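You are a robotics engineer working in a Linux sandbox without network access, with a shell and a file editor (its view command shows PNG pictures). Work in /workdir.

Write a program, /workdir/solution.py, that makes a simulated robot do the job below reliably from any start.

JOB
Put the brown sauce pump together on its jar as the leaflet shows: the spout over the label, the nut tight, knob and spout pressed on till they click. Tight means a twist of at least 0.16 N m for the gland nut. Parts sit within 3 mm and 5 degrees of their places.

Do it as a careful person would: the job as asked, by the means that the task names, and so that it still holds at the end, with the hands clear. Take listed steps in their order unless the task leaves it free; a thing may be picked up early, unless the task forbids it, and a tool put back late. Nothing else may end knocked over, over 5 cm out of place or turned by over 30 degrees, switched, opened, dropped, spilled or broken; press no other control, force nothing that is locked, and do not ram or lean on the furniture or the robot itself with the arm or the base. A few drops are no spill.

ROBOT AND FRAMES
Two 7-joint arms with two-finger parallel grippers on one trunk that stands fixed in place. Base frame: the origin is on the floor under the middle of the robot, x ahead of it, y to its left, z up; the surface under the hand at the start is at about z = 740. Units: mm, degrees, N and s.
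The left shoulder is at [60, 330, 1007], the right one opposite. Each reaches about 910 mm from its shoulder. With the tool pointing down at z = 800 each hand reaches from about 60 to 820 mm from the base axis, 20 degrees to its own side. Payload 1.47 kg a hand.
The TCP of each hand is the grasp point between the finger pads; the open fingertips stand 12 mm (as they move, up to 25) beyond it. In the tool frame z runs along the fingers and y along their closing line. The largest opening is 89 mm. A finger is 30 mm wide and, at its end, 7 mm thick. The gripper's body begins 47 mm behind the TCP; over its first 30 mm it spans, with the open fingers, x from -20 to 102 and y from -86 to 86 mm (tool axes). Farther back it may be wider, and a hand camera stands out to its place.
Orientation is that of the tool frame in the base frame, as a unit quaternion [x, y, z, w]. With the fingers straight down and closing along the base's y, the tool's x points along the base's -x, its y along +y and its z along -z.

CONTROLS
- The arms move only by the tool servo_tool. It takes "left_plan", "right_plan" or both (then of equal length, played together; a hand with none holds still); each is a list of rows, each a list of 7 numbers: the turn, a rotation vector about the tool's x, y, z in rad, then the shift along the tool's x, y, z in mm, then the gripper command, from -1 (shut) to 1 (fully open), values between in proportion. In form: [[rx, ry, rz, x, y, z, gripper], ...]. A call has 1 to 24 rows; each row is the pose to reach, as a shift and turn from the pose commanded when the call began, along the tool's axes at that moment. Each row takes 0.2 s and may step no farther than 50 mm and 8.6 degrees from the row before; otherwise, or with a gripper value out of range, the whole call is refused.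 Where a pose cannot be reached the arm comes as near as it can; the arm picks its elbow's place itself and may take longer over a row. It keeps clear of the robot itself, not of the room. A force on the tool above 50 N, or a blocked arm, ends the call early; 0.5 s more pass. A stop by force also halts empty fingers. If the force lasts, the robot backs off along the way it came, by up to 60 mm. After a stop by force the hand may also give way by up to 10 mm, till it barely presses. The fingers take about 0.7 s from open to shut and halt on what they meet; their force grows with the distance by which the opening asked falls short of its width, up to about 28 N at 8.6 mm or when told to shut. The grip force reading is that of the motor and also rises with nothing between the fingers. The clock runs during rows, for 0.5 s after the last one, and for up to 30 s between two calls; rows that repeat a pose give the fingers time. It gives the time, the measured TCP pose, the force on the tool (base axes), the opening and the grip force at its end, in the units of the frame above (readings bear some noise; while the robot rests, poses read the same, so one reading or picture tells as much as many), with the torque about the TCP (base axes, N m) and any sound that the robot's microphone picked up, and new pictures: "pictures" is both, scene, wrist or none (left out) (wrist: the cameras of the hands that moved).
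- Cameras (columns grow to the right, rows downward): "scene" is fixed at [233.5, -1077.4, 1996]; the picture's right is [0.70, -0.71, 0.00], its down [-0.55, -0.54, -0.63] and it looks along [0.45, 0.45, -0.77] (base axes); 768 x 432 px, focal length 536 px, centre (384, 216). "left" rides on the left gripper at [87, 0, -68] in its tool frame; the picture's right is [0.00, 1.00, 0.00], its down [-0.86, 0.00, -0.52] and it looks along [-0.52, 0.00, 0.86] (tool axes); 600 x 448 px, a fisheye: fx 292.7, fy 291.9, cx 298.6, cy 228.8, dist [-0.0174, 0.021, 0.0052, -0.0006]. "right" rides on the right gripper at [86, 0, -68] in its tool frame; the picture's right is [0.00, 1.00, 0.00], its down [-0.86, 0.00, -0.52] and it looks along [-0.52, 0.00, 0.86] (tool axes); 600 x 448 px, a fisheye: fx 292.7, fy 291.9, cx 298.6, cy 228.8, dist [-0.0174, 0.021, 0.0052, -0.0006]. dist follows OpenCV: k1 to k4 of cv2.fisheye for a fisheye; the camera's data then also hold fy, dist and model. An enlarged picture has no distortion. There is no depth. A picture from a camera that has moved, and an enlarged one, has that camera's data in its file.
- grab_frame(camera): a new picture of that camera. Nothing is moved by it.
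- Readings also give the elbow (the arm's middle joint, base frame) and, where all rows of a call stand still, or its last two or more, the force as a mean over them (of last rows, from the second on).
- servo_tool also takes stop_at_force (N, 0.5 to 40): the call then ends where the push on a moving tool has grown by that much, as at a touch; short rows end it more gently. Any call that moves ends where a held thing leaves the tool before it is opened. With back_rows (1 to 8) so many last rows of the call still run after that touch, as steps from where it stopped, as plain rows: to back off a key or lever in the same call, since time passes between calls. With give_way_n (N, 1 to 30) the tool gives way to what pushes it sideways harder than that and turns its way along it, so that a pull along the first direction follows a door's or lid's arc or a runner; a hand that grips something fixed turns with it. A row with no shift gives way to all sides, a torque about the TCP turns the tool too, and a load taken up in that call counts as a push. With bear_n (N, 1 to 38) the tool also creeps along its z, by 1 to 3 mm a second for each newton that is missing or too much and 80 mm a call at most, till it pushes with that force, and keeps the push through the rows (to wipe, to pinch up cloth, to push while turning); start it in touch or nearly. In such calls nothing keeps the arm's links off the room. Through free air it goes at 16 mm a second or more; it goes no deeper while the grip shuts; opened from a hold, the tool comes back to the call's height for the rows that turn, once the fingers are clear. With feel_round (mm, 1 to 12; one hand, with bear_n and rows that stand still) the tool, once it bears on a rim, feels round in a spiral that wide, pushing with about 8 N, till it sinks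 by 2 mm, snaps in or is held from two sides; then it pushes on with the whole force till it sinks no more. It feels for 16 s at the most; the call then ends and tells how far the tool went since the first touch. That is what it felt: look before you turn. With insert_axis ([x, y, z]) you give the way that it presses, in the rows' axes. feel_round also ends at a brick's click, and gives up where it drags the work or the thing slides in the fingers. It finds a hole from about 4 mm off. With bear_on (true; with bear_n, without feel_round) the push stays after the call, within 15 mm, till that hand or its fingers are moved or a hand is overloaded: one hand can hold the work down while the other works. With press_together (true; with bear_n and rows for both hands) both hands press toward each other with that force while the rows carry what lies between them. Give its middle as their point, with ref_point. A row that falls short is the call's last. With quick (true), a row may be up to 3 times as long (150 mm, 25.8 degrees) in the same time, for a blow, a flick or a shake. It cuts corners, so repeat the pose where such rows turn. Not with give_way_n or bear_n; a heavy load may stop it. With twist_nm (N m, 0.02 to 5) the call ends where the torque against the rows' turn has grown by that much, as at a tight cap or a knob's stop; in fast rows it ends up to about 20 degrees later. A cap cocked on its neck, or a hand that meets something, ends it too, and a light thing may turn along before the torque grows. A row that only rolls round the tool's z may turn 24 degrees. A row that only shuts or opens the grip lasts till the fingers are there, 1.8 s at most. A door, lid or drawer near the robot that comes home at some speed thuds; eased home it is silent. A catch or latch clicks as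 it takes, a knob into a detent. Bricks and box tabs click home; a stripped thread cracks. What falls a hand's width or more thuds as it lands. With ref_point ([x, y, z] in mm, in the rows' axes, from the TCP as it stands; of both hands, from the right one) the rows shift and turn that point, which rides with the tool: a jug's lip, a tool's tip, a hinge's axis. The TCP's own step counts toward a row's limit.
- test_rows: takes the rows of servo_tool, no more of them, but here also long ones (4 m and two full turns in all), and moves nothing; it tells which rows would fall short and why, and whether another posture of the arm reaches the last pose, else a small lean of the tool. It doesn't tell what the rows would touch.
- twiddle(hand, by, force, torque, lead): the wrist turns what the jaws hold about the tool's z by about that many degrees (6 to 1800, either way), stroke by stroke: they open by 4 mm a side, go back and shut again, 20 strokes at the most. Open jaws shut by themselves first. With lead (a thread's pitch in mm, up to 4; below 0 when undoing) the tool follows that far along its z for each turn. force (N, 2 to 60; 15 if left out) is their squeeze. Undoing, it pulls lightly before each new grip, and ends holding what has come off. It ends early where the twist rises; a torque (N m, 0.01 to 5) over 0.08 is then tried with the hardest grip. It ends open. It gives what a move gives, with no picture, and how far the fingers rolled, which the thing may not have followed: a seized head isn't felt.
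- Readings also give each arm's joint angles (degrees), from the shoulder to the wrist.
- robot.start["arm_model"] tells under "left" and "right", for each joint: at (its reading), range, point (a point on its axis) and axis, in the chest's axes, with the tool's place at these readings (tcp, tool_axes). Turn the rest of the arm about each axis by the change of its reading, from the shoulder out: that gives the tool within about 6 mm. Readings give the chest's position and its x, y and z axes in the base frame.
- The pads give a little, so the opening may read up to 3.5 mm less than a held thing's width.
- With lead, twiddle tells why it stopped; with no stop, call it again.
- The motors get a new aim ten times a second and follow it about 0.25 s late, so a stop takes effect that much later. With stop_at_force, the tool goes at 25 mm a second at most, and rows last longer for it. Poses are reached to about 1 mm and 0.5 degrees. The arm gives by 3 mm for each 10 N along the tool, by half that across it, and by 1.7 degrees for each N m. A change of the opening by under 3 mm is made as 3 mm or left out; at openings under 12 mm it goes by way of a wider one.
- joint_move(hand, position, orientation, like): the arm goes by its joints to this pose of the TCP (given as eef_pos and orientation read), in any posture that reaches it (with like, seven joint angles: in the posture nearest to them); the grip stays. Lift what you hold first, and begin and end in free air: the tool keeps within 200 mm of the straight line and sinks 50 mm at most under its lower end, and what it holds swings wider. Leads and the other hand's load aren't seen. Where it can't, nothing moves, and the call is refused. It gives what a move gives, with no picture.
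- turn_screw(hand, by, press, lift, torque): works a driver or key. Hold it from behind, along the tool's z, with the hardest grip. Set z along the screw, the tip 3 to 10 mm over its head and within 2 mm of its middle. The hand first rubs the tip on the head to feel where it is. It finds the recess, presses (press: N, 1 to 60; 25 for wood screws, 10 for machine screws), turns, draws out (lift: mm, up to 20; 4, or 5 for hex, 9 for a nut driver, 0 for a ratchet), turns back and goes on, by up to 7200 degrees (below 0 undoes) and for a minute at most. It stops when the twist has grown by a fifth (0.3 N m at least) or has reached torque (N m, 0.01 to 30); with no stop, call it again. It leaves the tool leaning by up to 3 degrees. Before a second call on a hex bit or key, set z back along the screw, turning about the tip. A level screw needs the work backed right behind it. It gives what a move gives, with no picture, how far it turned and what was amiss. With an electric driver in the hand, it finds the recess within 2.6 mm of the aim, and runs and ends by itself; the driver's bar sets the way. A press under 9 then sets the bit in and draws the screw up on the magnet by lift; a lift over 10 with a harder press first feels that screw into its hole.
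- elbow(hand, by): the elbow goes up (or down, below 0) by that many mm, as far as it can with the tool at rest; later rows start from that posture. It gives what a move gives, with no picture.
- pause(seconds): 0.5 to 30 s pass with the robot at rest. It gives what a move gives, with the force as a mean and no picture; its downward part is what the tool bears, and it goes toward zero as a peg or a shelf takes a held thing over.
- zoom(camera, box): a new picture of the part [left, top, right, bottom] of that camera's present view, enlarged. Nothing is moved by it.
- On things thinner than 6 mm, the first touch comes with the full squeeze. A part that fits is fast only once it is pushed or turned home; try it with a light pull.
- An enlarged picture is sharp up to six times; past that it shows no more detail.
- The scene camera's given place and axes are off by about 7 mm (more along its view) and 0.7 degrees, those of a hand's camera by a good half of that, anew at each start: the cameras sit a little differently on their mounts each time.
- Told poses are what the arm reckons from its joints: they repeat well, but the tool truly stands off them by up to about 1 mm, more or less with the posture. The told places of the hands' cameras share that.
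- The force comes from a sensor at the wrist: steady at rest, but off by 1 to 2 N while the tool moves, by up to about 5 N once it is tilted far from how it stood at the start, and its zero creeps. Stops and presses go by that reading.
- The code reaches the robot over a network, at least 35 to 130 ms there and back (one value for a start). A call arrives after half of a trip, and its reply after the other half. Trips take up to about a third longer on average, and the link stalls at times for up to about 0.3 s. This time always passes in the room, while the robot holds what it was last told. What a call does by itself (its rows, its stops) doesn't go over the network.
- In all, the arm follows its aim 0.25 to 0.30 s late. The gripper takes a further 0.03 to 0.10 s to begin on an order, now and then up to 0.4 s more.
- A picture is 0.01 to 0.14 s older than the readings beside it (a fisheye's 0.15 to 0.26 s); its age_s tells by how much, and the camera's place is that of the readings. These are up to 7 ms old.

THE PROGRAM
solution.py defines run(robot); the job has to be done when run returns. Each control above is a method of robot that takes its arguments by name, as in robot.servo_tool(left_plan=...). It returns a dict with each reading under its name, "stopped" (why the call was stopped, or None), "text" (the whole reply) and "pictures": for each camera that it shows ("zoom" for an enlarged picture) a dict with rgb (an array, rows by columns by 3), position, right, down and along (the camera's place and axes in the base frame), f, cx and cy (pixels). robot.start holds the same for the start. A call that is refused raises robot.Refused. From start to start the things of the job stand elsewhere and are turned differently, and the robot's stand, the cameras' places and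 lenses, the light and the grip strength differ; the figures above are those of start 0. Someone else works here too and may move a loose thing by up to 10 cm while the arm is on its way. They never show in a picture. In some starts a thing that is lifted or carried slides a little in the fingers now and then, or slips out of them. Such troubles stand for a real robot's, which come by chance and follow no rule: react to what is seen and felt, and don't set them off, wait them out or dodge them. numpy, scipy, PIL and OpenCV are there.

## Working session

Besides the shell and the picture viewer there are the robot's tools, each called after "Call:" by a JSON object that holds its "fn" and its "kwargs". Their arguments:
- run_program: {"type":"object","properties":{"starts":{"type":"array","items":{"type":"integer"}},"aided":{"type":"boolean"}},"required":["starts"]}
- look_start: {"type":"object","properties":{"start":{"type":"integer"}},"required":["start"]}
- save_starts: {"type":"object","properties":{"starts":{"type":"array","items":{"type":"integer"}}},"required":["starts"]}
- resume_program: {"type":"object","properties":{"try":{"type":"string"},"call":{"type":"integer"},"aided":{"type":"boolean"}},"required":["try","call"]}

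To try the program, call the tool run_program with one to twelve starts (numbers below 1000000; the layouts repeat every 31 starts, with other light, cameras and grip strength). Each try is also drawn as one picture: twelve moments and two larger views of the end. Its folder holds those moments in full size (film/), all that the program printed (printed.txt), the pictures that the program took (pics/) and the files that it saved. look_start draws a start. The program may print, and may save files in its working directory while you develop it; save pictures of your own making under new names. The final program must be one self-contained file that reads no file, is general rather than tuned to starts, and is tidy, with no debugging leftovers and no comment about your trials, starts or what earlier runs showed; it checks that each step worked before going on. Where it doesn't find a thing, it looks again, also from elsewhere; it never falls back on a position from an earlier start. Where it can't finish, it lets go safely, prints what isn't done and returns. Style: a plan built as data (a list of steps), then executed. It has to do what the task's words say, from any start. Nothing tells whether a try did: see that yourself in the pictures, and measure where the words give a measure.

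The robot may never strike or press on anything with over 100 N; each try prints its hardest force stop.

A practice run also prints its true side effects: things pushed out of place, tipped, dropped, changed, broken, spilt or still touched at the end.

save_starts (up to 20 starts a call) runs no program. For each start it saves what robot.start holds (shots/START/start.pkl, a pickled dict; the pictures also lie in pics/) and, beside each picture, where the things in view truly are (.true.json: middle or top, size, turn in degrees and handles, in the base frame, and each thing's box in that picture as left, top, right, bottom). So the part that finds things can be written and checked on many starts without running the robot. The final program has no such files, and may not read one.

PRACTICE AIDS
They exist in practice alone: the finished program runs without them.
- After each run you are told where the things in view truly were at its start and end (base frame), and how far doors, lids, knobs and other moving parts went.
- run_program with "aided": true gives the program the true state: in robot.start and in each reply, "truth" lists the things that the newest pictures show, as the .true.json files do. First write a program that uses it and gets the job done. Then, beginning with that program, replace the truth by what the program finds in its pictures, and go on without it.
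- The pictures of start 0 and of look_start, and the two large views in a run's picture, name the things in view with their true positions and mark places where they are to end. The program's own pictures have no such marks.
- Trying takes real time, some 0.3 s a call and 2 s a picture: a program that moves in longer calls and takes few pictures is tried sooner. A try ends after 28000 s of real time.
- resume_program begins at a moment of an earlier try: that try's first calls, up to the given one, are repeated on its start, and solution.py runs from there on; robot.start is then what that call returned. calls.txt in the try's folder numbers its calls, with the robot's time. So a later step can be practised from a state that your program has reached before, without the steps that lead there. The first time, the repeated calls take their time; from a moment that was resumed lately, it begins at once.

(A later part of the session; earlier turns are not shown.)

Call:
{"fn": "run_program", "kwargs": {"starts": [15,17,33,38,43,62,63,64,65,66,67,68], "aided": true}}

```text
start 15: the program ran to its end; ended at 1096 s after 630 calls; force stops 0; side effects: none; picture: runs/035_start15/film.png
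truly, at the start (base frame, mm): brown sauce jar middle [678.0, 33.0, 787.0], turned 9.0 degrees; sauce pump lid middle [720.0, 316.0, 774.0], turned -75.0 degrees; barrel seal middle [591.0, -148.0, 765.0], turned -91.0 degrees; pump barrel middle [540.0, 416.0, 797.0], turned 77.0 degrees; valve ball middle [598.0, 252.0, 774.0], turned -75.0 degrees; pump spring middle [688.0, -275.0, 790.0], turned -91.0 degrees; pump plunger middle [778.0, -277.0, 795.0], turned -91.0 degrees; rod guide middle [589.0, -218.0, 768.0], turned -91.0 degrees; gland nut middle [665.0, -170.0, 780.0], turned -91.0 degrees; plunger knob middle [592.0, -286.0, 774.0], turned -91.0 degrees; pump spout middle [754.0, -167.0, 784.0], turned -91.0 degrees; blue peg board middle [689.0, -220.0, 761.0], turned -91.0 degrees
truly, at the end (base frame, mm): brown sauce jar middle [395.0, 34.0, 787.0], turned -91.0 degrees; sauce pump lid middle [395.0, 35.0, 841.0], turned -90.0 degrees; pump plunger middle [417.0, 36.0, 873.0], turned -91.0 degrees; gland nut middle [417.0, 35.0, 867.0], turned -90.0 degrees; pump spout middle [329.0, -181.0, 748.0], turned 92.0 degrees; blue drying board middle [672.0, 323.0, 754.0], turned -75.0 degrees; blue peg board middle [689.0, -220.0, 761.0], turned -91.0 degrees
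press the spout in: the spout has slipped out of the fingers
press the spout in: the left arm does not reach that far
press the spout in: the left arm does not reach that far
press the spout in: the left arm does not reach that far
press the spout in: the left arm does not reach that far
Not done: press the spout in; take the hands away

start 17: the program ran to its end; ended at 970 s after 673 calls; force stops 0; side effects: none; picture: runs/035_start17/film.png
truly, at the start (base frame, mm): brown sauce jar middle [610.0, 170.0, 787.0], turned -144.0 degrees; sauce pump lid middle [705.0, 380.0, 774.0], turned -90.0 degrees; barrel seal middle [560.0, -52.0, 765.0], turned -91.0 degrees; pump barrel middle [386.0, 379.0, 797.0], turned 121.0 degrees; valve ball middle [570.0, 350.0, 774.0], turned -90.0 degrees; pump spring middle [659.0, -178.0, 790.0], turned -91.0 degrees; pump plunger middle [749.0, -179.0, 795.0], turned -91.0 degrees; rod guide middle [559.0, -122.0, 768.0], turned -91.0 degrees; gland nut middle [635.0, -72.0, 780.0], turned -91.0 degrees; plunger knob middle [563.0, -190.0, 774.0], turned -91.0 degrees; pump spout middle [723.0, -68.0, 784.0], turned -91.0 degrees; blue peg board middle [659.0, -123.0, 761.0], turned -91.0 degrees
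truly, at the end (base frame, mm): brown sauce jar middle [393.0, 34.0, 787.0], turned -90.0 degrees; sauce pump lid middle [395.0, 35.0, 841.0], turned -90.0 degrees; pump plunger middle [417.0, 36.0, 873.0], turned -91.0 degrees; rod guide middle [417.0, 35.0, 874.0], turned -89.0 degrees; gland nut middle [417.0, 35.0, 867.0], turned -95.0 degrees; plunger knob middle [417.0, 36.0, 925.0], turned -85.0 degrees; pump spout middle [323.0, 35.0, 878.0], turned -91.0 degrees; blue drying board middle [660.0, 400.0, 754.0], turned -90.0 degrees
stand the jar ready: the fingers met something above the jar
set the nut on the neck: the gland nut has slipped out of the fingers
The pump is put together.

start 33: the program ran to its end; ended at 926 s after 583 calls; force stops 0; side effects: none; picture: runs/035_start33/film.png
truly, at the start (base frame, mm): brown sauce jar middle [648.0, 131.0, 787.0], turned 171.0 degrees; sauce pump lid middle [674.0, 333.0, 774.0], turned -91.0 degrees; barrel seal middle [521.0, -121.0, 765.0], turned -87.0 degrees; pump barrel middle [502.0, 480.0, 797.0], turned 62.0 degrees; valve ball middle [538.0, 306.0, 774.0], turned -91.0 degrees; pump spring middle [628.0, -241.0, 790.0], turned -87.0 degrees; pump plunger middle [718.0, -236.0, 795.0], turned -87.0 degrees; rod guide middle [525.0, -191.0, 768.0], turned -87.0 degrees; gland nut middle [597.0, -137.0, 780.0], turned -87.0 degrees; plunger knob middle [534.0, -259.0, 774.0], turned -87.0 degrees; pump spout middle [685.0, -127.0, 784.0], turned -87.0 degrees; blue peg board middle [625.0, -186.0, 761.0], turned -87.0 degrees; blue drying board middle [629.0, 354.0, 754.0], turned -91.0 degrees
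truly, at the end (base frame, mm): brown sauce jar middle [392.0, 36.0, 787.0], turned -89.0 degrees; sauce pump lid middle [393.0, 38.0, 841.0], turned -90.0 degrees; barrel seal middle [415.0, 39.0, 852.0], turned 117.0 degrees; pump barrel middle [416.0, 39.0, 815.0], turned 38.0 degrees; valve ball middle [416.0, 39.0, 770.0], turned -81.0 degrees; pump plunger middle [416.0, 38.0, 873.0], turned -87.0 degrees; rod guide middle [416.0, 39.0, 874.0], turned -87.0 degrees; gland nut middle [415.0, 38.0, 867.0], turned -82.0 degrees; plunger knob middle [416.0, 38.0, 925.0], turned -87.0 degrees; pump spout middle [322.0, 37.0, 878.0], turned -90.0 degrees; blue drying board middle [629.0, 354.0, 754.0], turned -91.0 degrees; blue peg board middle [625.0, -186.0, 761.0], turned -87.0 degrees
put the seal in the neck: the seal has slipped out of the fingers
The pump is put together.

start 38: the program ran to its end; ended at 850 s after 529 calls; force stops 0; side effects: none; picture: runs/035_start38/film.png
truly, at the start (base frame, mm): brown sauce jar middle [678.0, 175.0, 787.0], turned 158.0 degrees; sauce pump lid middle [705.0, 380.0, 774.0], turned -90.0 degrees; barrel seal middle [528.0, -26.0, 765.0], turned -91.0 degrees; pump barrel middle [534.0, 564.0, 797.0], turned 41.0 degrees; valve ball middle [570.0, 350.0, 774.0], turned -90.0 degrees; pump spring middle [626.0, -153.0, 790.0], turned -91.0 degrees; pump plunger middle [716.0, -155.0, 795.0], turned -91.0 degrees; rod guide middle [527.0, -96.0, 768.0], turned -91.0 degrees; gland nut middle [603.0, -48.0, 780.0], turned -91.0 degrees; plunger knob middle [531.0, -164.0, 774.0], turned -91.0 degrees; pump spout middle [691.0, -44.0, 784.0], turned -91.0 degrees; blue peg board middle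 [627.0, -98.0, 761.0], turned -91.0 degrees; blue drying board middle [660.0, 400.0, 754.0], turned -90.0 degrees
truly, at the end (base frame, mm): brown sauce jar middle [375.0, 36.0, 787.0], turned -92.0 degrees; sauce pump lid middle [376.0, 35.0, 841.0], turned -91.0 degrees; barrel seal middle [399.0, 34.0, 852.0], turned -56.0 degrees; pump barrel middle [399.0, 34.0, 815.0], turned 6.0 degrees; valve ball middle [399.0, 34.0, 770.0], turned -45.0 degrees; pump spring middle [399.0, 34.0, 794.0], turned -94.0 degrees; pump plunger middle [399.0, 34.0, 873.0], turned -93.0 degrees; rod guide middle [399.0, 34.0, 874.0], turned -88.0 degrees; gland nut middle [398.0, 35.0, 867.0], turned -89.0 degrees; plunger knob middle [399.0, 34.0, 925.0], turned -91.0 degrees; pump spout middle [305.0, 37.0, 878.0], turned -91.0 degrees; blue drying board middle [660.0, 400.0, 754.0], turned -90.0 degrees
hang the barrel in the seal: the barrel has slipped out of the fingers
The pump is put together.

start 43: the program ran to its end; ended at 548 s after 344 calls; force stops 0; side effects: pump seal on the floor; picture: runs/035_start43/film.png
truly, at the start (base frame, mm): brown sauce jar middle [647.0, 128.0, 787.0], turned 58.0 degrees; sauce pump lid middle [705.0, 380.0, 774.0], turned -90.0 degrees; barrel seal middle [517.0, -41.0, 765.0], turned -92.0 degrees; pump barrel middle [503.0, 364.0, 797.0], turned -16.0 degrees; valve ball middle [570.0, 350.0, 774.0], turned -90.0 degrees; pump spring middle [612.0, -170.0, 790.0], turned -92.0 degrees; pump plunger middle [702.0, -174.0, 795.0], turned -92.0 degrees; rod guide middle [514.0, -111.0, 768.0], turned -92.0 degrees; gland nut middle [591.0, -64.0, 780.0], turned -92.0 degrees; plunger knob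 middle [517.0, -180.0, 774.0], turned -92.0 degrees; pump spout middle [680.0, -63.0, 784.0], turned -92.0 degrees; blue peg board middle [614.0, -115.0, 761.0], turned -92.0 degrees; blue drying board middle [660.0, 400.0, 754.0], turned -90.0 degrees
truly, at the end (base frame, mm): brown sauce jar middle [375.0, 45.0, 787.0], turned -90.0 degrees; sauce pump lid middle [374.0, 45.0, 841.0], turned -90.0 degrees; pump barrel middle [503.0, 364.0, 797.0], turned -16.0 degrees; valve ball middle [570.0, 350.0, 774.0], turned -90.0 degrees; pump spring middle [612.0, -170.0, 790.0], turned -92.0 degrees; pump plunger middle [702.0, -173.0, 795.0], turned -92.0 degrees; rod guide middle [514.0, -111.0, 768.0], turned -92.0 degrees; gland nut middle [591.0, -64.0, 780.0], turned -92.0 degrees; plunger knob middle [517.0, -179.0, 774.0], turned -92.0 degrees; pump spout middle [680.0, -63.0, 784.0], turned -92.0 degrees; blue drying board middle [660.0, 400.0, 754.0], turned -90.0 degrees; blue peg board middle [614.0, -115.0, 761.0], turned -92.0 degrees
put the seal in the neck: the seal has slipped out of the fingers
put the seal in the neck: the seal has slipped out of the fingers
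put the seal in the neck: the seal is not to be seen
put the seal in the neck: the seal is not to be seen
put the seal in the neck: the seal is not to be seen
Not done: put the seal in the neck; hang the barrel in the seal; drop the ball in the barrel; put the spring in the barrel; stand the plunger on the spring; slide the guide down the rod; set the nut on the neck; tighten the nut; press the knob on; press the spout in; take the hands away

start 62: the program ran to its end; ended at 743 s after 496 calls; force stops 0; side effects: none; picture: runs/035_start62/film.png
truly, at the start (base frame, mm): brown sauce jar middle [571.0, 136.0, 787.0], turned 135.0 degrees; sauce pump lid middle [646.0, 371.0, 774.0], turned -92.0 degrees; barrel seal middle [467.0, -86.0, 765.0], turned -76.0 degrees; pump barrel middle [447.0, 404.0, 797.0], turned 165.0 degrees; valve ball middle [511.0, 345.0, 774.0], turned -92.0 degrees; pump spring middle [594.0, -183.0, 790.0], turned -76.0 degrees; pump plunger middle [682.0, -161.0, 795.0], turned -76.0 degrees; rod guide middle [484.0, -154.0, 768.0], turned -76.0 degrees; gland nut middle [545.0, -87.0, 780.0], turned -76.0 degrees; plunger knob middle [505.0, -219.0, 774.0], turned -76.0 degrees; pump spout middle [630.0, -61.0, 784.0], turned -76.0 degrees; blue drying board middle [602.0, 393.0, 754.0], turned -92.0 degrees
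truly, at the end (base frame, mm): brown sauce jar middle [396.0, 45.0, 787.0], turned -90.0 degrees; sauce pump lid middle [396.0, 45.0, 841.0], turned -89.0 degrees; barrel seal middle [418.0, 46.0, 852.0], turned -68.0 degrees; pump barrel middle [418.0, 46.0, 815.0], turned 155.0 degrees; valve ball middle [418.0, 46.0, 770.0], turned -144.0 degrees; pump spring middle [418.0, 46.0, 794.0], turned -77.0 degrees; pump plunger middle [419.0, 46.0, 873.0], turned -75.0 degrees; rod guide middle [418.0, 46.0, 874.0], turned -75.0 degrees; gland nut middle [418.0, 46.0, 867.0], turned -71.0 degrees; plunger knob middle [419.0, 46.0, 925.0], turned -77.0 degrees; pump spout middle [324.0, 44.0, 878.0], turned -88.0 degrees; blue drying board middle [602.0, 393.0, 754.0], turned -92.0 degrees; blue peg board middle [581.0, -130.0, 761.0], turned -76.0 degrees
The pump is put together.

start 63: the program ran to its end; ended at 832 s after 535 calls; force stops 0; side effects: none; picture: runs/035_start63/film.png
truly, at the start (base frame, mm): brown sauce jar middle [544.0, 160.0, 787.0], turned 84.0 degrees; sauce pump lid middle [609.0, 362.0, 774.0], turned -114.0 degrees; barrel seal middle [487.0, -17.0, 765.0], turned -81.0 degrees; pump barrel middle [442.0, 483.0, 797.0], turned 52.0 degrees; valve ball middle [473.0, 389.0, 774.0], turned -114.0 degrees; pump spring middle [605.0, -124.0, 790.0], turned -81.0 degrees; pump plunger middle [694.0, -110.0, 795.0], turned -81.0 degrees; rod guide middle [498.0, -86.0, 768.0], turned -81.0 degrees; gland nut middle [564.0, -24.0, 780.0], turned -81.0 degrees; plunger knob middle [514.0, -152.0, 774.0], turned -81.0 degrees; pump spout middle [651.0, -5.0, 784.0], turned -81.0 degrees; blue drying board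 middle [576.0, 399.0, 754.0], turned -114.0 degrees; blue peg board middle [597.0, -70.0, 761.0], turned -81.0 degrees
truly, at the end (base frame, mm): brown sauce jar middle [374.0, 96.0, 787.0], turned -89.0 degrees; sauce pump lid middle [374.0, 97.0, 841.0], turned -89.0 degrees; pump plunger middle [395.0, 98.0, 873.0], turned -75.0 degrees; rod guide middle [396.0, 98.0, 874.0], turned -82.0 degrees; gland nut middle [396.0, 98.0, 867.0], turned -94.0 degrees; plunger knob middle [395.0, 98.0, 925.0], turned -81.0 degrees; pump spout middle [303.0, 97.0, 878.0], turned -90.0 degrees; blue drying board middle [576.0, 399.0, 754.0], turned -114.0 degrees
stand the plunger on the spring: the plunger has slipped out of the fingers
The pump is put together.

start 64: the program ran to its end; ended at 1472 s after 786 calls; force stops 0; side effects: none; picture: runs/035_start64/film.png
truly, at the start (base frame, mm): brown sauce jar middle [648.0, 131.0, 787.0], turned 171.0 degrees; sauce pump lid middle [674.0, 333.0, 774.0], turned -91.0 degrees; barrel seal middle [521.0, -121.0, 765.0], turned -87.0 degrees; pump barrel middle [502.0, 480.0, 797.0], turned 62.0 degrees; valve ball middle [538.0, 306.0, 774.0], turned -91.0 degrees; pump spring middle [628.0, -241.0, 790.0], turned -87.0 degrees; pump plunger middle [718.0, -236.0, 795.0], turned -87.0 degrees; rod guide middle [525.0, -191.0, 768.0], turned -87.0 degrees; gland nut middle [597.0, -137.0, 780.0], turned -87.0 degrees; plunger knob middle [534.0, -259.0, 774.0], turned -87.0 degrees; pump spout middle [685.0, -127.0, 784.0], turned -87.0 degrees; blue peg board middle [625.0, -186.0, 761.0], turned -87.0 degrees; blue drying board middle [629.0, 354.0, 754.0], turned -91.0 degrees
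truly, at the end (base frame, mm): brown sauce jar middle [395.0, 35.0, 787.0], turned -90.0 degrees; sauce pump lid middle [396.0, 35.0, 841.0], turned -90.0 degrees; pump plunger middle [417.0, 36.0, 873.0], turned -87.0 degrees; gland nut middle [418.0, 35.0, 867.0], turned -83.0 degrees; plunger knob middle [417.0, 36.0, 925.0], turned -87.0 degrees; pump spout middle [309.0, -204.0, 748.0], turned 92.0 degrees; blue drying board middle [629.0, 354.0, 754.0], turned -91.0 degrees; blue peg board middle [625.0, -186.0, 761.0], turned -87.0 degrees
press the spout in: the spout has slipped out of the fingers
press the spout in: the spout does not stay on its feet
press the spout in: the left arm does not reach that far
press the spout in: the left arm does not reach that far
press the spout in: the left arm does not reach that far
Not done: press the spout in; take the hands away

start 65: the program ran to its end; ended at 751 s after 472 calls; force stops 0; side effects: none; picture: runs/035_start65/film.png
truly, at the start (base frame, mm): brown sauce jar middle [671.0, 82.0, 787.0], turned -102.0 degrees; sauce pump lid middle [705.0, 330.0, 774.0], turned -90.0 degrees; barrel seal middle [516.0, -92.0, 765.0], turned -93.0 degrees; pump barrel middle [467.0, 352.0, 797.0], turned -116.0 degrees; valve ball middle [570.0, 300.0, 774.0], turned -90.0 degrees; pump spring middle [610.0, -221.0, 790.0], turned -93.0 degrees; pump plunger middle [700.0, -225.0, 795.0], turned -93.0 degrees; rod guide middle [513.0, -162.0, 768.0], turned -93.0 degrees; gland nut middle [590.0, -115.0, 780.0], turned -93.0 degrees; plunger knob middle [515.0, -230.0, 774.0], turned -93.0 degrees; pump spout middle [679.0, -114.0, 784.0], turned -93.0 degrees; blue drying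 board middle [660.0, 350.0, 754.0], turned -90.0 degrees; blue peg board middle [613.0, -166.0, 761.0], turned -93.0 degrees
truly, at the end (base frame, mm): brown sauce jar middle [392.0, 35.0, 787.0], turned -91.0 degrees; sauce pump lid middle [393.0, 36.0, 841.0], turned -91.0 degrees; barrel seal middle [415.0, 36.0, 852.0], turned -94.0 degrees; pump barrel middle [414.0, 35.0, 815.0], turned -124.0 degrees; valve ball middle [414.0, 35.0, 770.0], turned -61.0 degrees; pump spring middle [414.0, 35.0, 794.0], turned -91.0 degrees; pump plunger middle [415.0, 36.0, 873.0], turned -94.0 degrees; rod guide middle [414.0, 36.0, 874.0], turned -85.0 degrees; gland nut middle [415.0, 36.0, 867.0], turned -90.0 degrees; plunger knob middle [415.0, 36.0, 925.0], turned -93.0 degrees; pump spout middle [321.0, 38.0, 878.0], turned -92.0 degrees; blue drying board middle [660.0, 350.0, 754.0], turned -90.0 degrees; blue peg board middle [613.0, -166.0, 761.0], turned -93.0 degrees
The pump is put together.

start 66: the program ran to its end; ended at 1039 s after 809 calls; force stops 0; side effects: none; picture: runs/035_start66/film.png
truly, at the start (base frame, mm): brown sauce jar middle [682.0, -28.0, 787.0], turned 95.0 degrees; sauce pump lid middle [705.0, 230.0, 774.0], turned -90.0 degrees; barrel seal middle [520.0, -154.0, 765.0], turned -88.0 degrees; pump barrel middle [376.0, 303.0, 797.0], turned 0.0 degrees; valve ball middle [570.0, 200.0, 774.0], turned -90.0 degrees; pump spring middle [625.0, -275.0, 790.0], turned -88.0 degrees; pump plunger middle [715.0, -271.0, 795.0], turned -88.0 degrees; rod guide middle [523.0, -224.0, 768.0], turned -88.0 degrees; gland nut middle [596.0, -171.0, 780.0], turned -88.0 degrees; plunger knob middle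 [531.0, -291.0, 774.0], turned -88.0 degrees; pump spout middle [684.0, -162.0, 784.0], turned -88.0 degrees; blue peg board middle [623.0, -220.0, 761.0], turned -88.0 degrees; blue drying board middle [660.0, 250.0, 754.0], turned -90.0 degrees
truly, at the end (base frame, mm): brown sauce jar middle [396.0, 35.0, 787.0], turned -91.0 degrees; sauce pump lid middle [397.0, 35.0, 841.0], turned -91.0 degrees; barrel seal middle [418.0, 35.0, 852.0], turned -93.0 degrees; pump barrel middle [418.0, 35.0, 815.0], turned -1.0 degrees; valve ball middle [418.0, 35.0, 770.0], turned -90.0 degrees; pump spring middle [418.0, 35.0, 794.0], turned -101.0 degrees; pump plunger middle [418.0, 35.0, 873.0], turned -89.0 degrees; rod guide middle [419.0, 35.0, 874.0], turned -87.0 degrees; gland nut middle [419.0, 35.0, 867.0], turned -89.0 degrees; plunger knob middle [418.0, 34.0, 925.0], turned -87.0 degrees; pump spout middle [325.0, 37.0, 878.0], turned -91.0 degrees; blue peg board middle [623.0, -220.0, 761.0], turned -88.0 degrees; blue drying board middle [660.0, 250.0, 754.0], turned -90.0 degrees
put the spring in the barrel: the spring does not go in
The pump is put together.

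start 67: the program ran to its end; ended at 811 s after 549 calls; force stops 0; side effects: none; picture: runs/035_start67/film.png
truly, at the start (base frame, mm): brown sauce jar middle [649.0, -72.0, 787.0], turned 88.0 degrees; sauce pump lid middle [717.0, 170.0, 774.0], turned -71.0 degrees; barrel seal middle [564.0, -215.0, 765.0], turned -84.0 degrees; pump barrel middle [502.0, 249.0, 797.0], turned -52.0 degrees; valve ball middle [598.0, 99.0, 774.0], turned -71.0 degrees; pump spring middle [677.0, -328.0, 790.0], turned -84.0 degrees; pump plunger middle [766.0, -319.0, 795.0], turned -84.0 degrees; rod guide middle [571.0, -285.0, 768.0], turned -84.0 degrees; gland nut middle [641.0, -227.0, 780.0], turned -84.0 degrees; plunger knob middle [584.0, -352.0, 774.0], turned -84.0 degrees; pump spout middle [728.0, -212.0, 784.0], turned -84.0 degrees; blue peg board middle [671.0, -274.0, 761.0], turned -84.0 degrees; blue drying board middle [668.0, 175.0, 754.0], turned -71.0 degrees
truly, at the end (base frame, mm): brown sauce jar middle [395.0, 35.0, 787.0], turned -89.0 degrees; sauce pump lid middle [395.0, 36.0, 841.0], turned -89.0 degrees; barrel seal middle [417.0, 37.0, 852.0], turned -87.0 degrees; pump barrel middle [418.0, 38.0, 815.0], turned -53.0 degrees; valve ball middle [418.0, 38.0, 770.0], turned -171.0 degrees; pump spring middle [418.0, 37.0, 794.0], turned -85.0 degrees; pump plunger middle [418.0, 37.0, 873.0], turned -80.0 degrees; rod guide middle [417.0, 37.0, 874.0], turned -89.0 degrees; gland nut middle [417.0, 36.0, 867.0], turned -78.0 degrees; plunger knob middle [418.0, 37.0, 925.0], turned -77.0 degrees; pump spout middle [323.0, 35.0, 878.0], turned -88.0 degrees; blue peg board middle [671.0, -274.0, 761.0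], turned -84.0 degrees; blue drying board middle [668.0, 175.0, 754.0], turned -71.0 degrees
The pump is put together.

start 68: the program ran to its end; ended at 806 s after 552 calls; force stops 0; side effects: none; picture: runs/035_start68/film.png
truly, at the start (base frame, mm): brown sauce jar middle [554.0, 128.0, 787.0], turned 5.0 degrees; sauce pump lid middle [622.0, 316.0, 774.0], turned -97.0 degrees; barrel seal middle [486.0, -43.0, 765.0], turned -90.0 degrees; pump barrel middle [382.0, 401.0, 797.0], turned 178.0 degrees; valve ball middle [484.0, 302.0, 774.0], turned -97.0 degrees; pump spring middle [586.0, -168.0, 790.0], turned -90.0 degrees; pump plunger middle [676.0, -169.0, 795.0], turned -90.0 degrees; rod guide middle [486.0, -113.0, 768.0], turned -90.0 degrees; gland nut middle [561.0, -63.0, 780.0], turned -90.0 degrees; plunger knob middle [491.0, -181.0, 774.0], turned -90.0 degrees; pump spout middle [650.0, -59.0, 784.0], turned -90.0 degrees; blue peg board middle [586.0, -113.0, 761.0], turned -90.0 degrees; blue drying board middle [579.0, 341.0, 754.0], turned -97.0 degrees
truly, at the end (base frame, mm): brown sauce jar middle [375.0, 77.0, 787.0], turned -92.0 degrees; sauce pump lid middle [376.0, 78.0, 841.0], turned -92.0 degrees; barrel seal middle [397.0, 78.0, 852.0], turned -96.0 degrees; pump barrel middle [397.0, 78.0, 815.0], turned 157.0 degrees; valve ball middle [397.0, 78.0, 770.0], turned -98.0 degrees; pump spring middle [397.0, 77.0, 794.0], turned -104.0 degrees; pump plunger middle [397.0, 78.0, 873.0], turned -94.0 degrees; rod guide middle [397.0, 78.0, 874.0], turned -89.0 degrees; gland nut middle [398.0, 77.0, 867.0], turned -91.0 degrees; plunger knob middle [397.0, 78.0, 925.0], turned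 -90.0 degrees; pump spout middle [304.0, 80.0, 878.0], turned -92.0 degrees; blue drying board middle [579.0, 341.0, 754.0], turned -97.0 degrees; blue peg board middle [586.0, -113.0, 761.0], turned -90.0 degrees
stand the jar ready: the fingers missed the jar
The pump is put together.
```

```bash
cd /workdir; python3 dev/sm.py 035 | grep -v "lies_in_barrel.*True" | cut -c1-210; grep -h lies_in runs/035*/log.txt | awk '{print $4,$5,$6,$7,$8,$9}' | sort | tr '\n' ';'
```

```text
##### 035_start15
[688 #437] press the knob on | held v55 0.83 tilt 3
[734 #474] press the spout in | .  {} p [739.0, -174.6, 991.4] F [0.4, -0.2, -0.3]  w 0.0 | stopped in row 14 (right hand): the held thing left the tool; the commanded pose is now the measured one []
[792 #503]    examine v64 spout at [ 771. -191. 768.] -> OK [ 772.9 -189.5 768.4] tilt 96 sup 0.65 n 994 TRUE [772.0, -189.0, 768.0] tilt 96 12s
[792 #503]    side_grip right yaw -151 hold [ 0. 0. 21.1] lean 7 -> 7
[878 #539]    examine v68 spout at [ 329. -180. 748.] -> OK [ 329.9 -180.7 748.4] tilt 96 sup 0.71 n 1053 TRUE [329.0, -181.0, 748.0] tilt 96 13s
[878 #539]    side_grip left yaw 92 hold [11. 0. 20.4] lean -21 -> 75
[899 #541] press the spout in | .  {} p [358.9, -171.9, 990.9] F [-0.1, -0.1, -0.9]  w 27.6 | ['left hand out of reach, approached as far as the arm can: row 15 (row 15: the arm would meet the other arm; short 
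[899 #541] !! SETBACK the left arm does not reach that far
[937 #566]    examine v72 spout at [ 330. -181. 748.] -> OK [ 330.1 -180.9 748.4] tilt 96 sup 0.68 n 1053 TRUE [329.0, -181.0, 748.0] tilt 96 14s
[937 #566]    side_grip left yaw 92 hold [11. 0. 20.6] lean -28 -> 68
[959 #568] press the spout in | .  {} p [349.5, -148.8, 992.5] F [0.1, -0.5, -0.8]  w 28.4 | ['left hand out of reach, approached as far as the arm can: row 14 (row 14: the arm would meet the other arm; short b
[959 #568] !! SETBACK the left arm does not reach that far
[1003 #595]    examine v76 spout at [ 330. -181. 748.] -> OK [ 330.1 -181. 747.6] tilt 96 sup 0.74 n 1054 TRUE [329.0, -181.0, 748.0] tilt 96 12s
[1003 #595]    side_grip left yaw 92 hold [11. -0. 21.6] lean -21 -> 75
[1024 #597] press the spout in | .  {} p [360.8, -172.4, 992.4] F [0.3, -0.2, -0.5]  w 27.6 | ['left hand out of reach, approached as far as the arm can: row 15 (row 15: the arm would meet the other arm; short 
[1024 #597] !! SETBACK the left arm does not reach that far
[1067 #624]    examine v80 spout at [ 330. -181. 748.] -> OK [ 329.8 -180.9 748.4] tilt 96 sup 0.70 n 1054 TRUE [329.0, -181.0, 748.0] tilt 96 13s
[1067 #624]    side_grip left yaw 92 hold [11. -0. 20.6] lean -28 -> 68
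[1088 #626] press the spout in | .  {} p [349.1, -147.9, 994.3] F [0.3, -0.6, -0.7]  w 28.4 | ['left hand out of reach, approached as far as the arm can: row 14 (row 14: the arm would meet the other arm; short 
[1088 #626] !! SETBACK the left arm does not reach that far
[1096 #630] END
   touches guide:2
##### 035_start17
[83 #58] !! SETBACK the fingers met something above the jar
[361 #248] drop the ball in the barrel | held v30 0.72 tilt 3
[657 #496]    examine v54 gland nut at [638. -71. 780.] -> OK [635.5 -71.7 780. ] tilt 0 sup 0.84 n 1186 TRUE [634.0, -72.0, 780.0] tilt 0 10s
[836 #564] press the knob on | held v63 0.82 tilt 3
[970 #673] END
   touches lid:2 spring:8 plunger:1 guide:1 knob:3 spout:2
##### 035_start33
[317 #207]    examine v24 seal at [ 525. -114. 765.] -> none [544.1 -90.3 762.3] tilt 159 sup 0.38 n 1024 TRUE [541.0, -85.0, 765.0] tilt 0 2s
[344 #224]    examine v26 seal at [540. -85. 765.] -> OK [541.3 -85.1 765.2] tilt 0 sup 0.99 n 779 TRUE [541.0, -85.0, 765.0] tilt 0 7s
[482 #311] drop the ball in the barrel | held v36 0.67 tilt 2
[926 #583] END
   touches barrel:1 spring:2
##### 035_start38
[201 #123] lay the lid on the jar | held v13 0.46 tilt 5
[336 #215]    examine v25 barrel at [460. 290. 798.] -> OK [461.6 289.1 797.5] tilt 0 sup 0.79 n 1323 TRUE [462.0, 289.0, 797.0] tilt 0 7s
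[411 #256] drop the ball in the barrel | held v31 0.69 tilt 1
[850 #529] END
   touches seal:1
##### 035_start43
[239 #144] put the seal in the neck | .  {} p [407.9, 38.3, 929.8] F [-0.1, 0.4, -0.7]  w 0.0 | stopped in row 12 (right hand): the held thing left the tool; the commanded pose is now the measured one []
[277 #170]    examine v20 seal at [396. 46. 854.] -> none [396.9 48.2 846.1] tilt 17 sup 0.47 n 521 TRUE [440.0, 55.0, 843.0] tilt 180 3s
[298 #185]    examine v22 seal at [439. 55. 845.] -> OK [440.1 54.7 843.1] tilt 178 sup 0.90 n 1003 TRUE [440.0, 55.0, 843.0] tilt 180 3s
[298 #185]    side_grip left yaw 195 hold [-0. 0. 22.8] lean -28 -> 75
[386 #237] !! SETBACK the seal is not to be seen
[472 #295]    examine v47 seal at [218. 99. 745.] -> nothing TRUE ? 0s
[472 #295] !! SETBACK the seal is not to be seen
[541 #340] !! SETBACK the seal is not to be seen
[548 #344] END
   touches 
##### 035_start62
[743 #496] END
   touches barrel:1 spring:2
##### 035_start63
[332 #220] drop the ball in the barrel | held v26 0.60 tilt 3
[402 #273] stand the plunger on the spring | .  {} p [694.2, -109.6, 878.7] F [0.1, 0.2, -0.2]  w 0.0 | stopped in row 4 (right hand): the held thing left the tool; the commanded pose is now the measured one []
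[446 #301]    examine v39 plunger at [ 689. -109. 795.] -> OK [ 694.2 -110.8 795.4] tilt 0 sup 0.78 n 836 TRUE [694.0, -111.0, 795.0] tilt 0 3s
[832 #535] END
   touches guide:2
##### 035_start64
[321 #212] drop the ball in the barrel | held v26 0.70 tilt 3
[713 #447] press the spout in | .  {} p [703.6, -126.1, 941.2] F [0.7, 0.6, -0.2]  w 0.0 | stopped in row 9 (right hand): the held thing left the tool; the commanded pose is now the measured one []
[755 #474]    examine v63 spout at [ 684. -124. 785.] -> none [ 706.6 -142.4 766.2] tilt 94 sup 0.35 n 1015 TRUE [711.0, -146.0, 768.0] tilt 96 14s
[800 #489]    examine v65 spout at [ 714. -144. 768.] -> OK [ 712.3 -145. 768.4] tilt 96 sup 0.71 n 1004 TRUE [711.0, -146.0, 768.0] tilt 96 12s
[800 #489]    side_grip right yaw -298 hold [-0. -0. 19.3] lean 0 -> 0
[894 #530]    examine v69 spout at [ 372. -219. 748.] -> OK [ 370.7 -216.4 748.4] tilt 96 sup 0.72 n 947 TRUE [371.0, -216.0, 748.0] tilt 96 12s
[894 #530]    side_grip right yaw -87 hold [ 0. 0. 19.3] lean 0 -> 0
[973 #565]    examine v73 spout at [ 370. -219. 748.] -> OK [ 370.5 -217.1 746.5] tilt 96 sup 0.72 n 947 TRUE [371.0, -217.0, 748.0] tilt 96 13s
[973 #565]    side_grip right yaw -87 hold [ 0. 0. 20.3] lean 0 -> 0
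[1054 #602]    examine v77 spout at [ 371. -198. 746.] -> OK [ 370.1 -196.6 748.4] tilt 96 sup 0.72 n 948 TRUE [371.0, -196.0, 748.0] tilt 96 12s
[1054 #602]    side_grip right yaw -88 hold [ 0. -0. 19.3] lean 0 -> 0
[1138 #641]    examine v81 spout at [ 372. -219. 748.] -> OK [ 370.3 -216.4 748.4] tilt 96 sup 0.79 n 945 TRUE [371.0, -216.0, 748.0] tilt 96 12s
[1138 #641]    side_grip right yaw -87 hold [-0. -0. 19.3] lean 0 -> 0
[1221 #680]    examine v85 spout at [ 371. -218. 748.] -> OK [ 370.6 -216.3 748.4] tilt 96 sup 0.70 n 947 TRUE [371.0, -216.0, 748.0] tilt 96 12s
[1221 #680]    side_grip right yaw -267 hold [ 0. 0. 19.3] lean 0 -> 0
[1278 #699] !! SETBACK the spout does not stay on its feet
[1320 #726]    examine v89 spout at [ 309. -201. 748.] -> OK [ 309.8 -202.7 748.4] tilt 96 sup 0.75 n 1053 TRUE [309.0, -204.0, 748.0] tilt 96 14s
[1320 #726]    side_grip left yaw 93 hold [11. 0. 20.4] lean -21 -> 75
[1342 #728] press the spout in | .  {} p [336.4, -175.8, 992.7] F [-0.4, 0.5, -0.5]  w 27.5 | ['left hand out of reach, approached as far as the arm can: row 15 (row 15: the arm would meet the other arm; short 
[1342 #728] !! SETBACK the left arm does not reach that far
[1380 #753]    examine v93 spout at [ 310. -203. 748.] -> OK [ 309.8 -202.9 748.4] tilt 96 sup 0.77 n 1053 TRUE [309.0, -204.0, 748.0] tilt 96 14s
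[1380 #753]    side_grip left yaw 93 hold [11. 0. 20.4] lean -21 -> 75
[1403 #755] press the spout in | .  {} p [334.2, -178.9, 990.8] F [0.0, 0.5, 0.3]  w 28.1 | ['left hand out of reach, approached as far as the arm can: row 15 (row 15: the arm would meet the other arm; short by
[1403 #755] !! SETBACK the left arm does not reach that far
[1441 #780]    examine v97 spout at [ 309. -203. 748.] -> OK [ 309.4 -203. 748.4] tilt 96 sup 0.72 n 1053 TRUE [309.0, -204.0, 748.0] tilt 96 15s
[1441 #780]    side_grip left yaw 93 hold [11. -0. 20.4] lean -21 -> 75
[1464 #782] press the spout in | .  {} p [335.0, -179.0, 990.7] F [-0.2, 0.8, -0.1]  w 27.5 | ['left hand out of reach, approached as far as the arm can: row 15 (row 15: the arm would meet the other arm; short 
[1464 #782] !! SETBACK the left arm does not reach that far
[1472 #786] END
   touches 
##### 035_start65
[274 #174] drop the ball in the barrel | held v23 0.59 tilt 3
[640 #387] press the knob on | held v52 0.64 tilt 1
[751 #472] END
   touches guide:2 spout:1
##### 035_start66
[524 #439] !! SETBACK the spring does not go in
[943 #737] press the knob on | held v58 0.74 tilt 4
[1006 #780] press the spout in | held v63 0.90 tilt 4
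[1039 #809] END
   touches lid:1 barrel:1 spring:17
##### 035_start67
[175 #114] lay the lid on the jar | held v13 0.65 tilt 3
[811 #549] END
   touches spring:8 guide:1
##### 035_start68
[84 #61] !! SETBACK the fingers missed the jar
[806 #552] END
   touches knob:8
ball True [0, 101, 60, 49];ball True [0, 50, 21, 14];ball True [0, 84, 46, 31];ball True [2, 104, 65, 57];ball True [2, 99, 53, 48];ball True [3, 75, 39, 35];ball True [3, 99, 52, 57];ball True [4, 116, 58, 60];ball True [4, 82, 47, 34];ball True [5, 118, 55, 60];ball True [7, 94, 60, 50];lies_in_barrel barrel sup 0.85 n 168;lies_in_barrel barrel sup 0.85 n 168;lies_in_barrel barrel sup 0.86 n 168;lies_in_barrel barrel sup 0.86 n 168;lies_in_barrel barrel sup 0.86 n 168;lies_in_barrel barrel sup 0.86 n 168;lies_in_barrel barrel sup 0.86 n 168;lies_in_barrel barrel sup 0.87 n 168;lies_in_barrel barrel sup 0.87 n 168;lies_in_barrel barrel sup 0.87 n 168;lies_in_barrel barrel sup 0.87 n 168;lies_in_barrel barrel sup 0.87 n 168;lies_in_barrel barrel sup 0.87 n 168;lies_in_barrel barrel sup 0.87 n 168;lies_in_barrel barrel sup 0.87 n 168;lies_in_barrel barrel sup 0.87 n 168;lies_in_barrel barrel sup 0.88 n 168;lies_in_barrel barrel sup 0.88 n 168;lies_in_barrel barrel sup 0.88 n 168;lies_in_barrel barrel sup 0.90 n 168;lies_in_barrel barrel sup 0.90 n 168;lies_in_barrel barrel sup 0.93 n 168;spring True [0, 6, 118, 39];spring True [1, 1, 151, 38];spring True [1, 2, 51, 35];spring True [2, 1, 107, 34];spring True [2, 3, 133, 34];spring True [2, 5, 152, 50];spring True [3, 4, 132, 39];spring True [3, 6, 111, 42];spring True [5, 4, 139, 47];spring True [5, 4, 91, 49];spring True [7, 30, 215, 71];
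```

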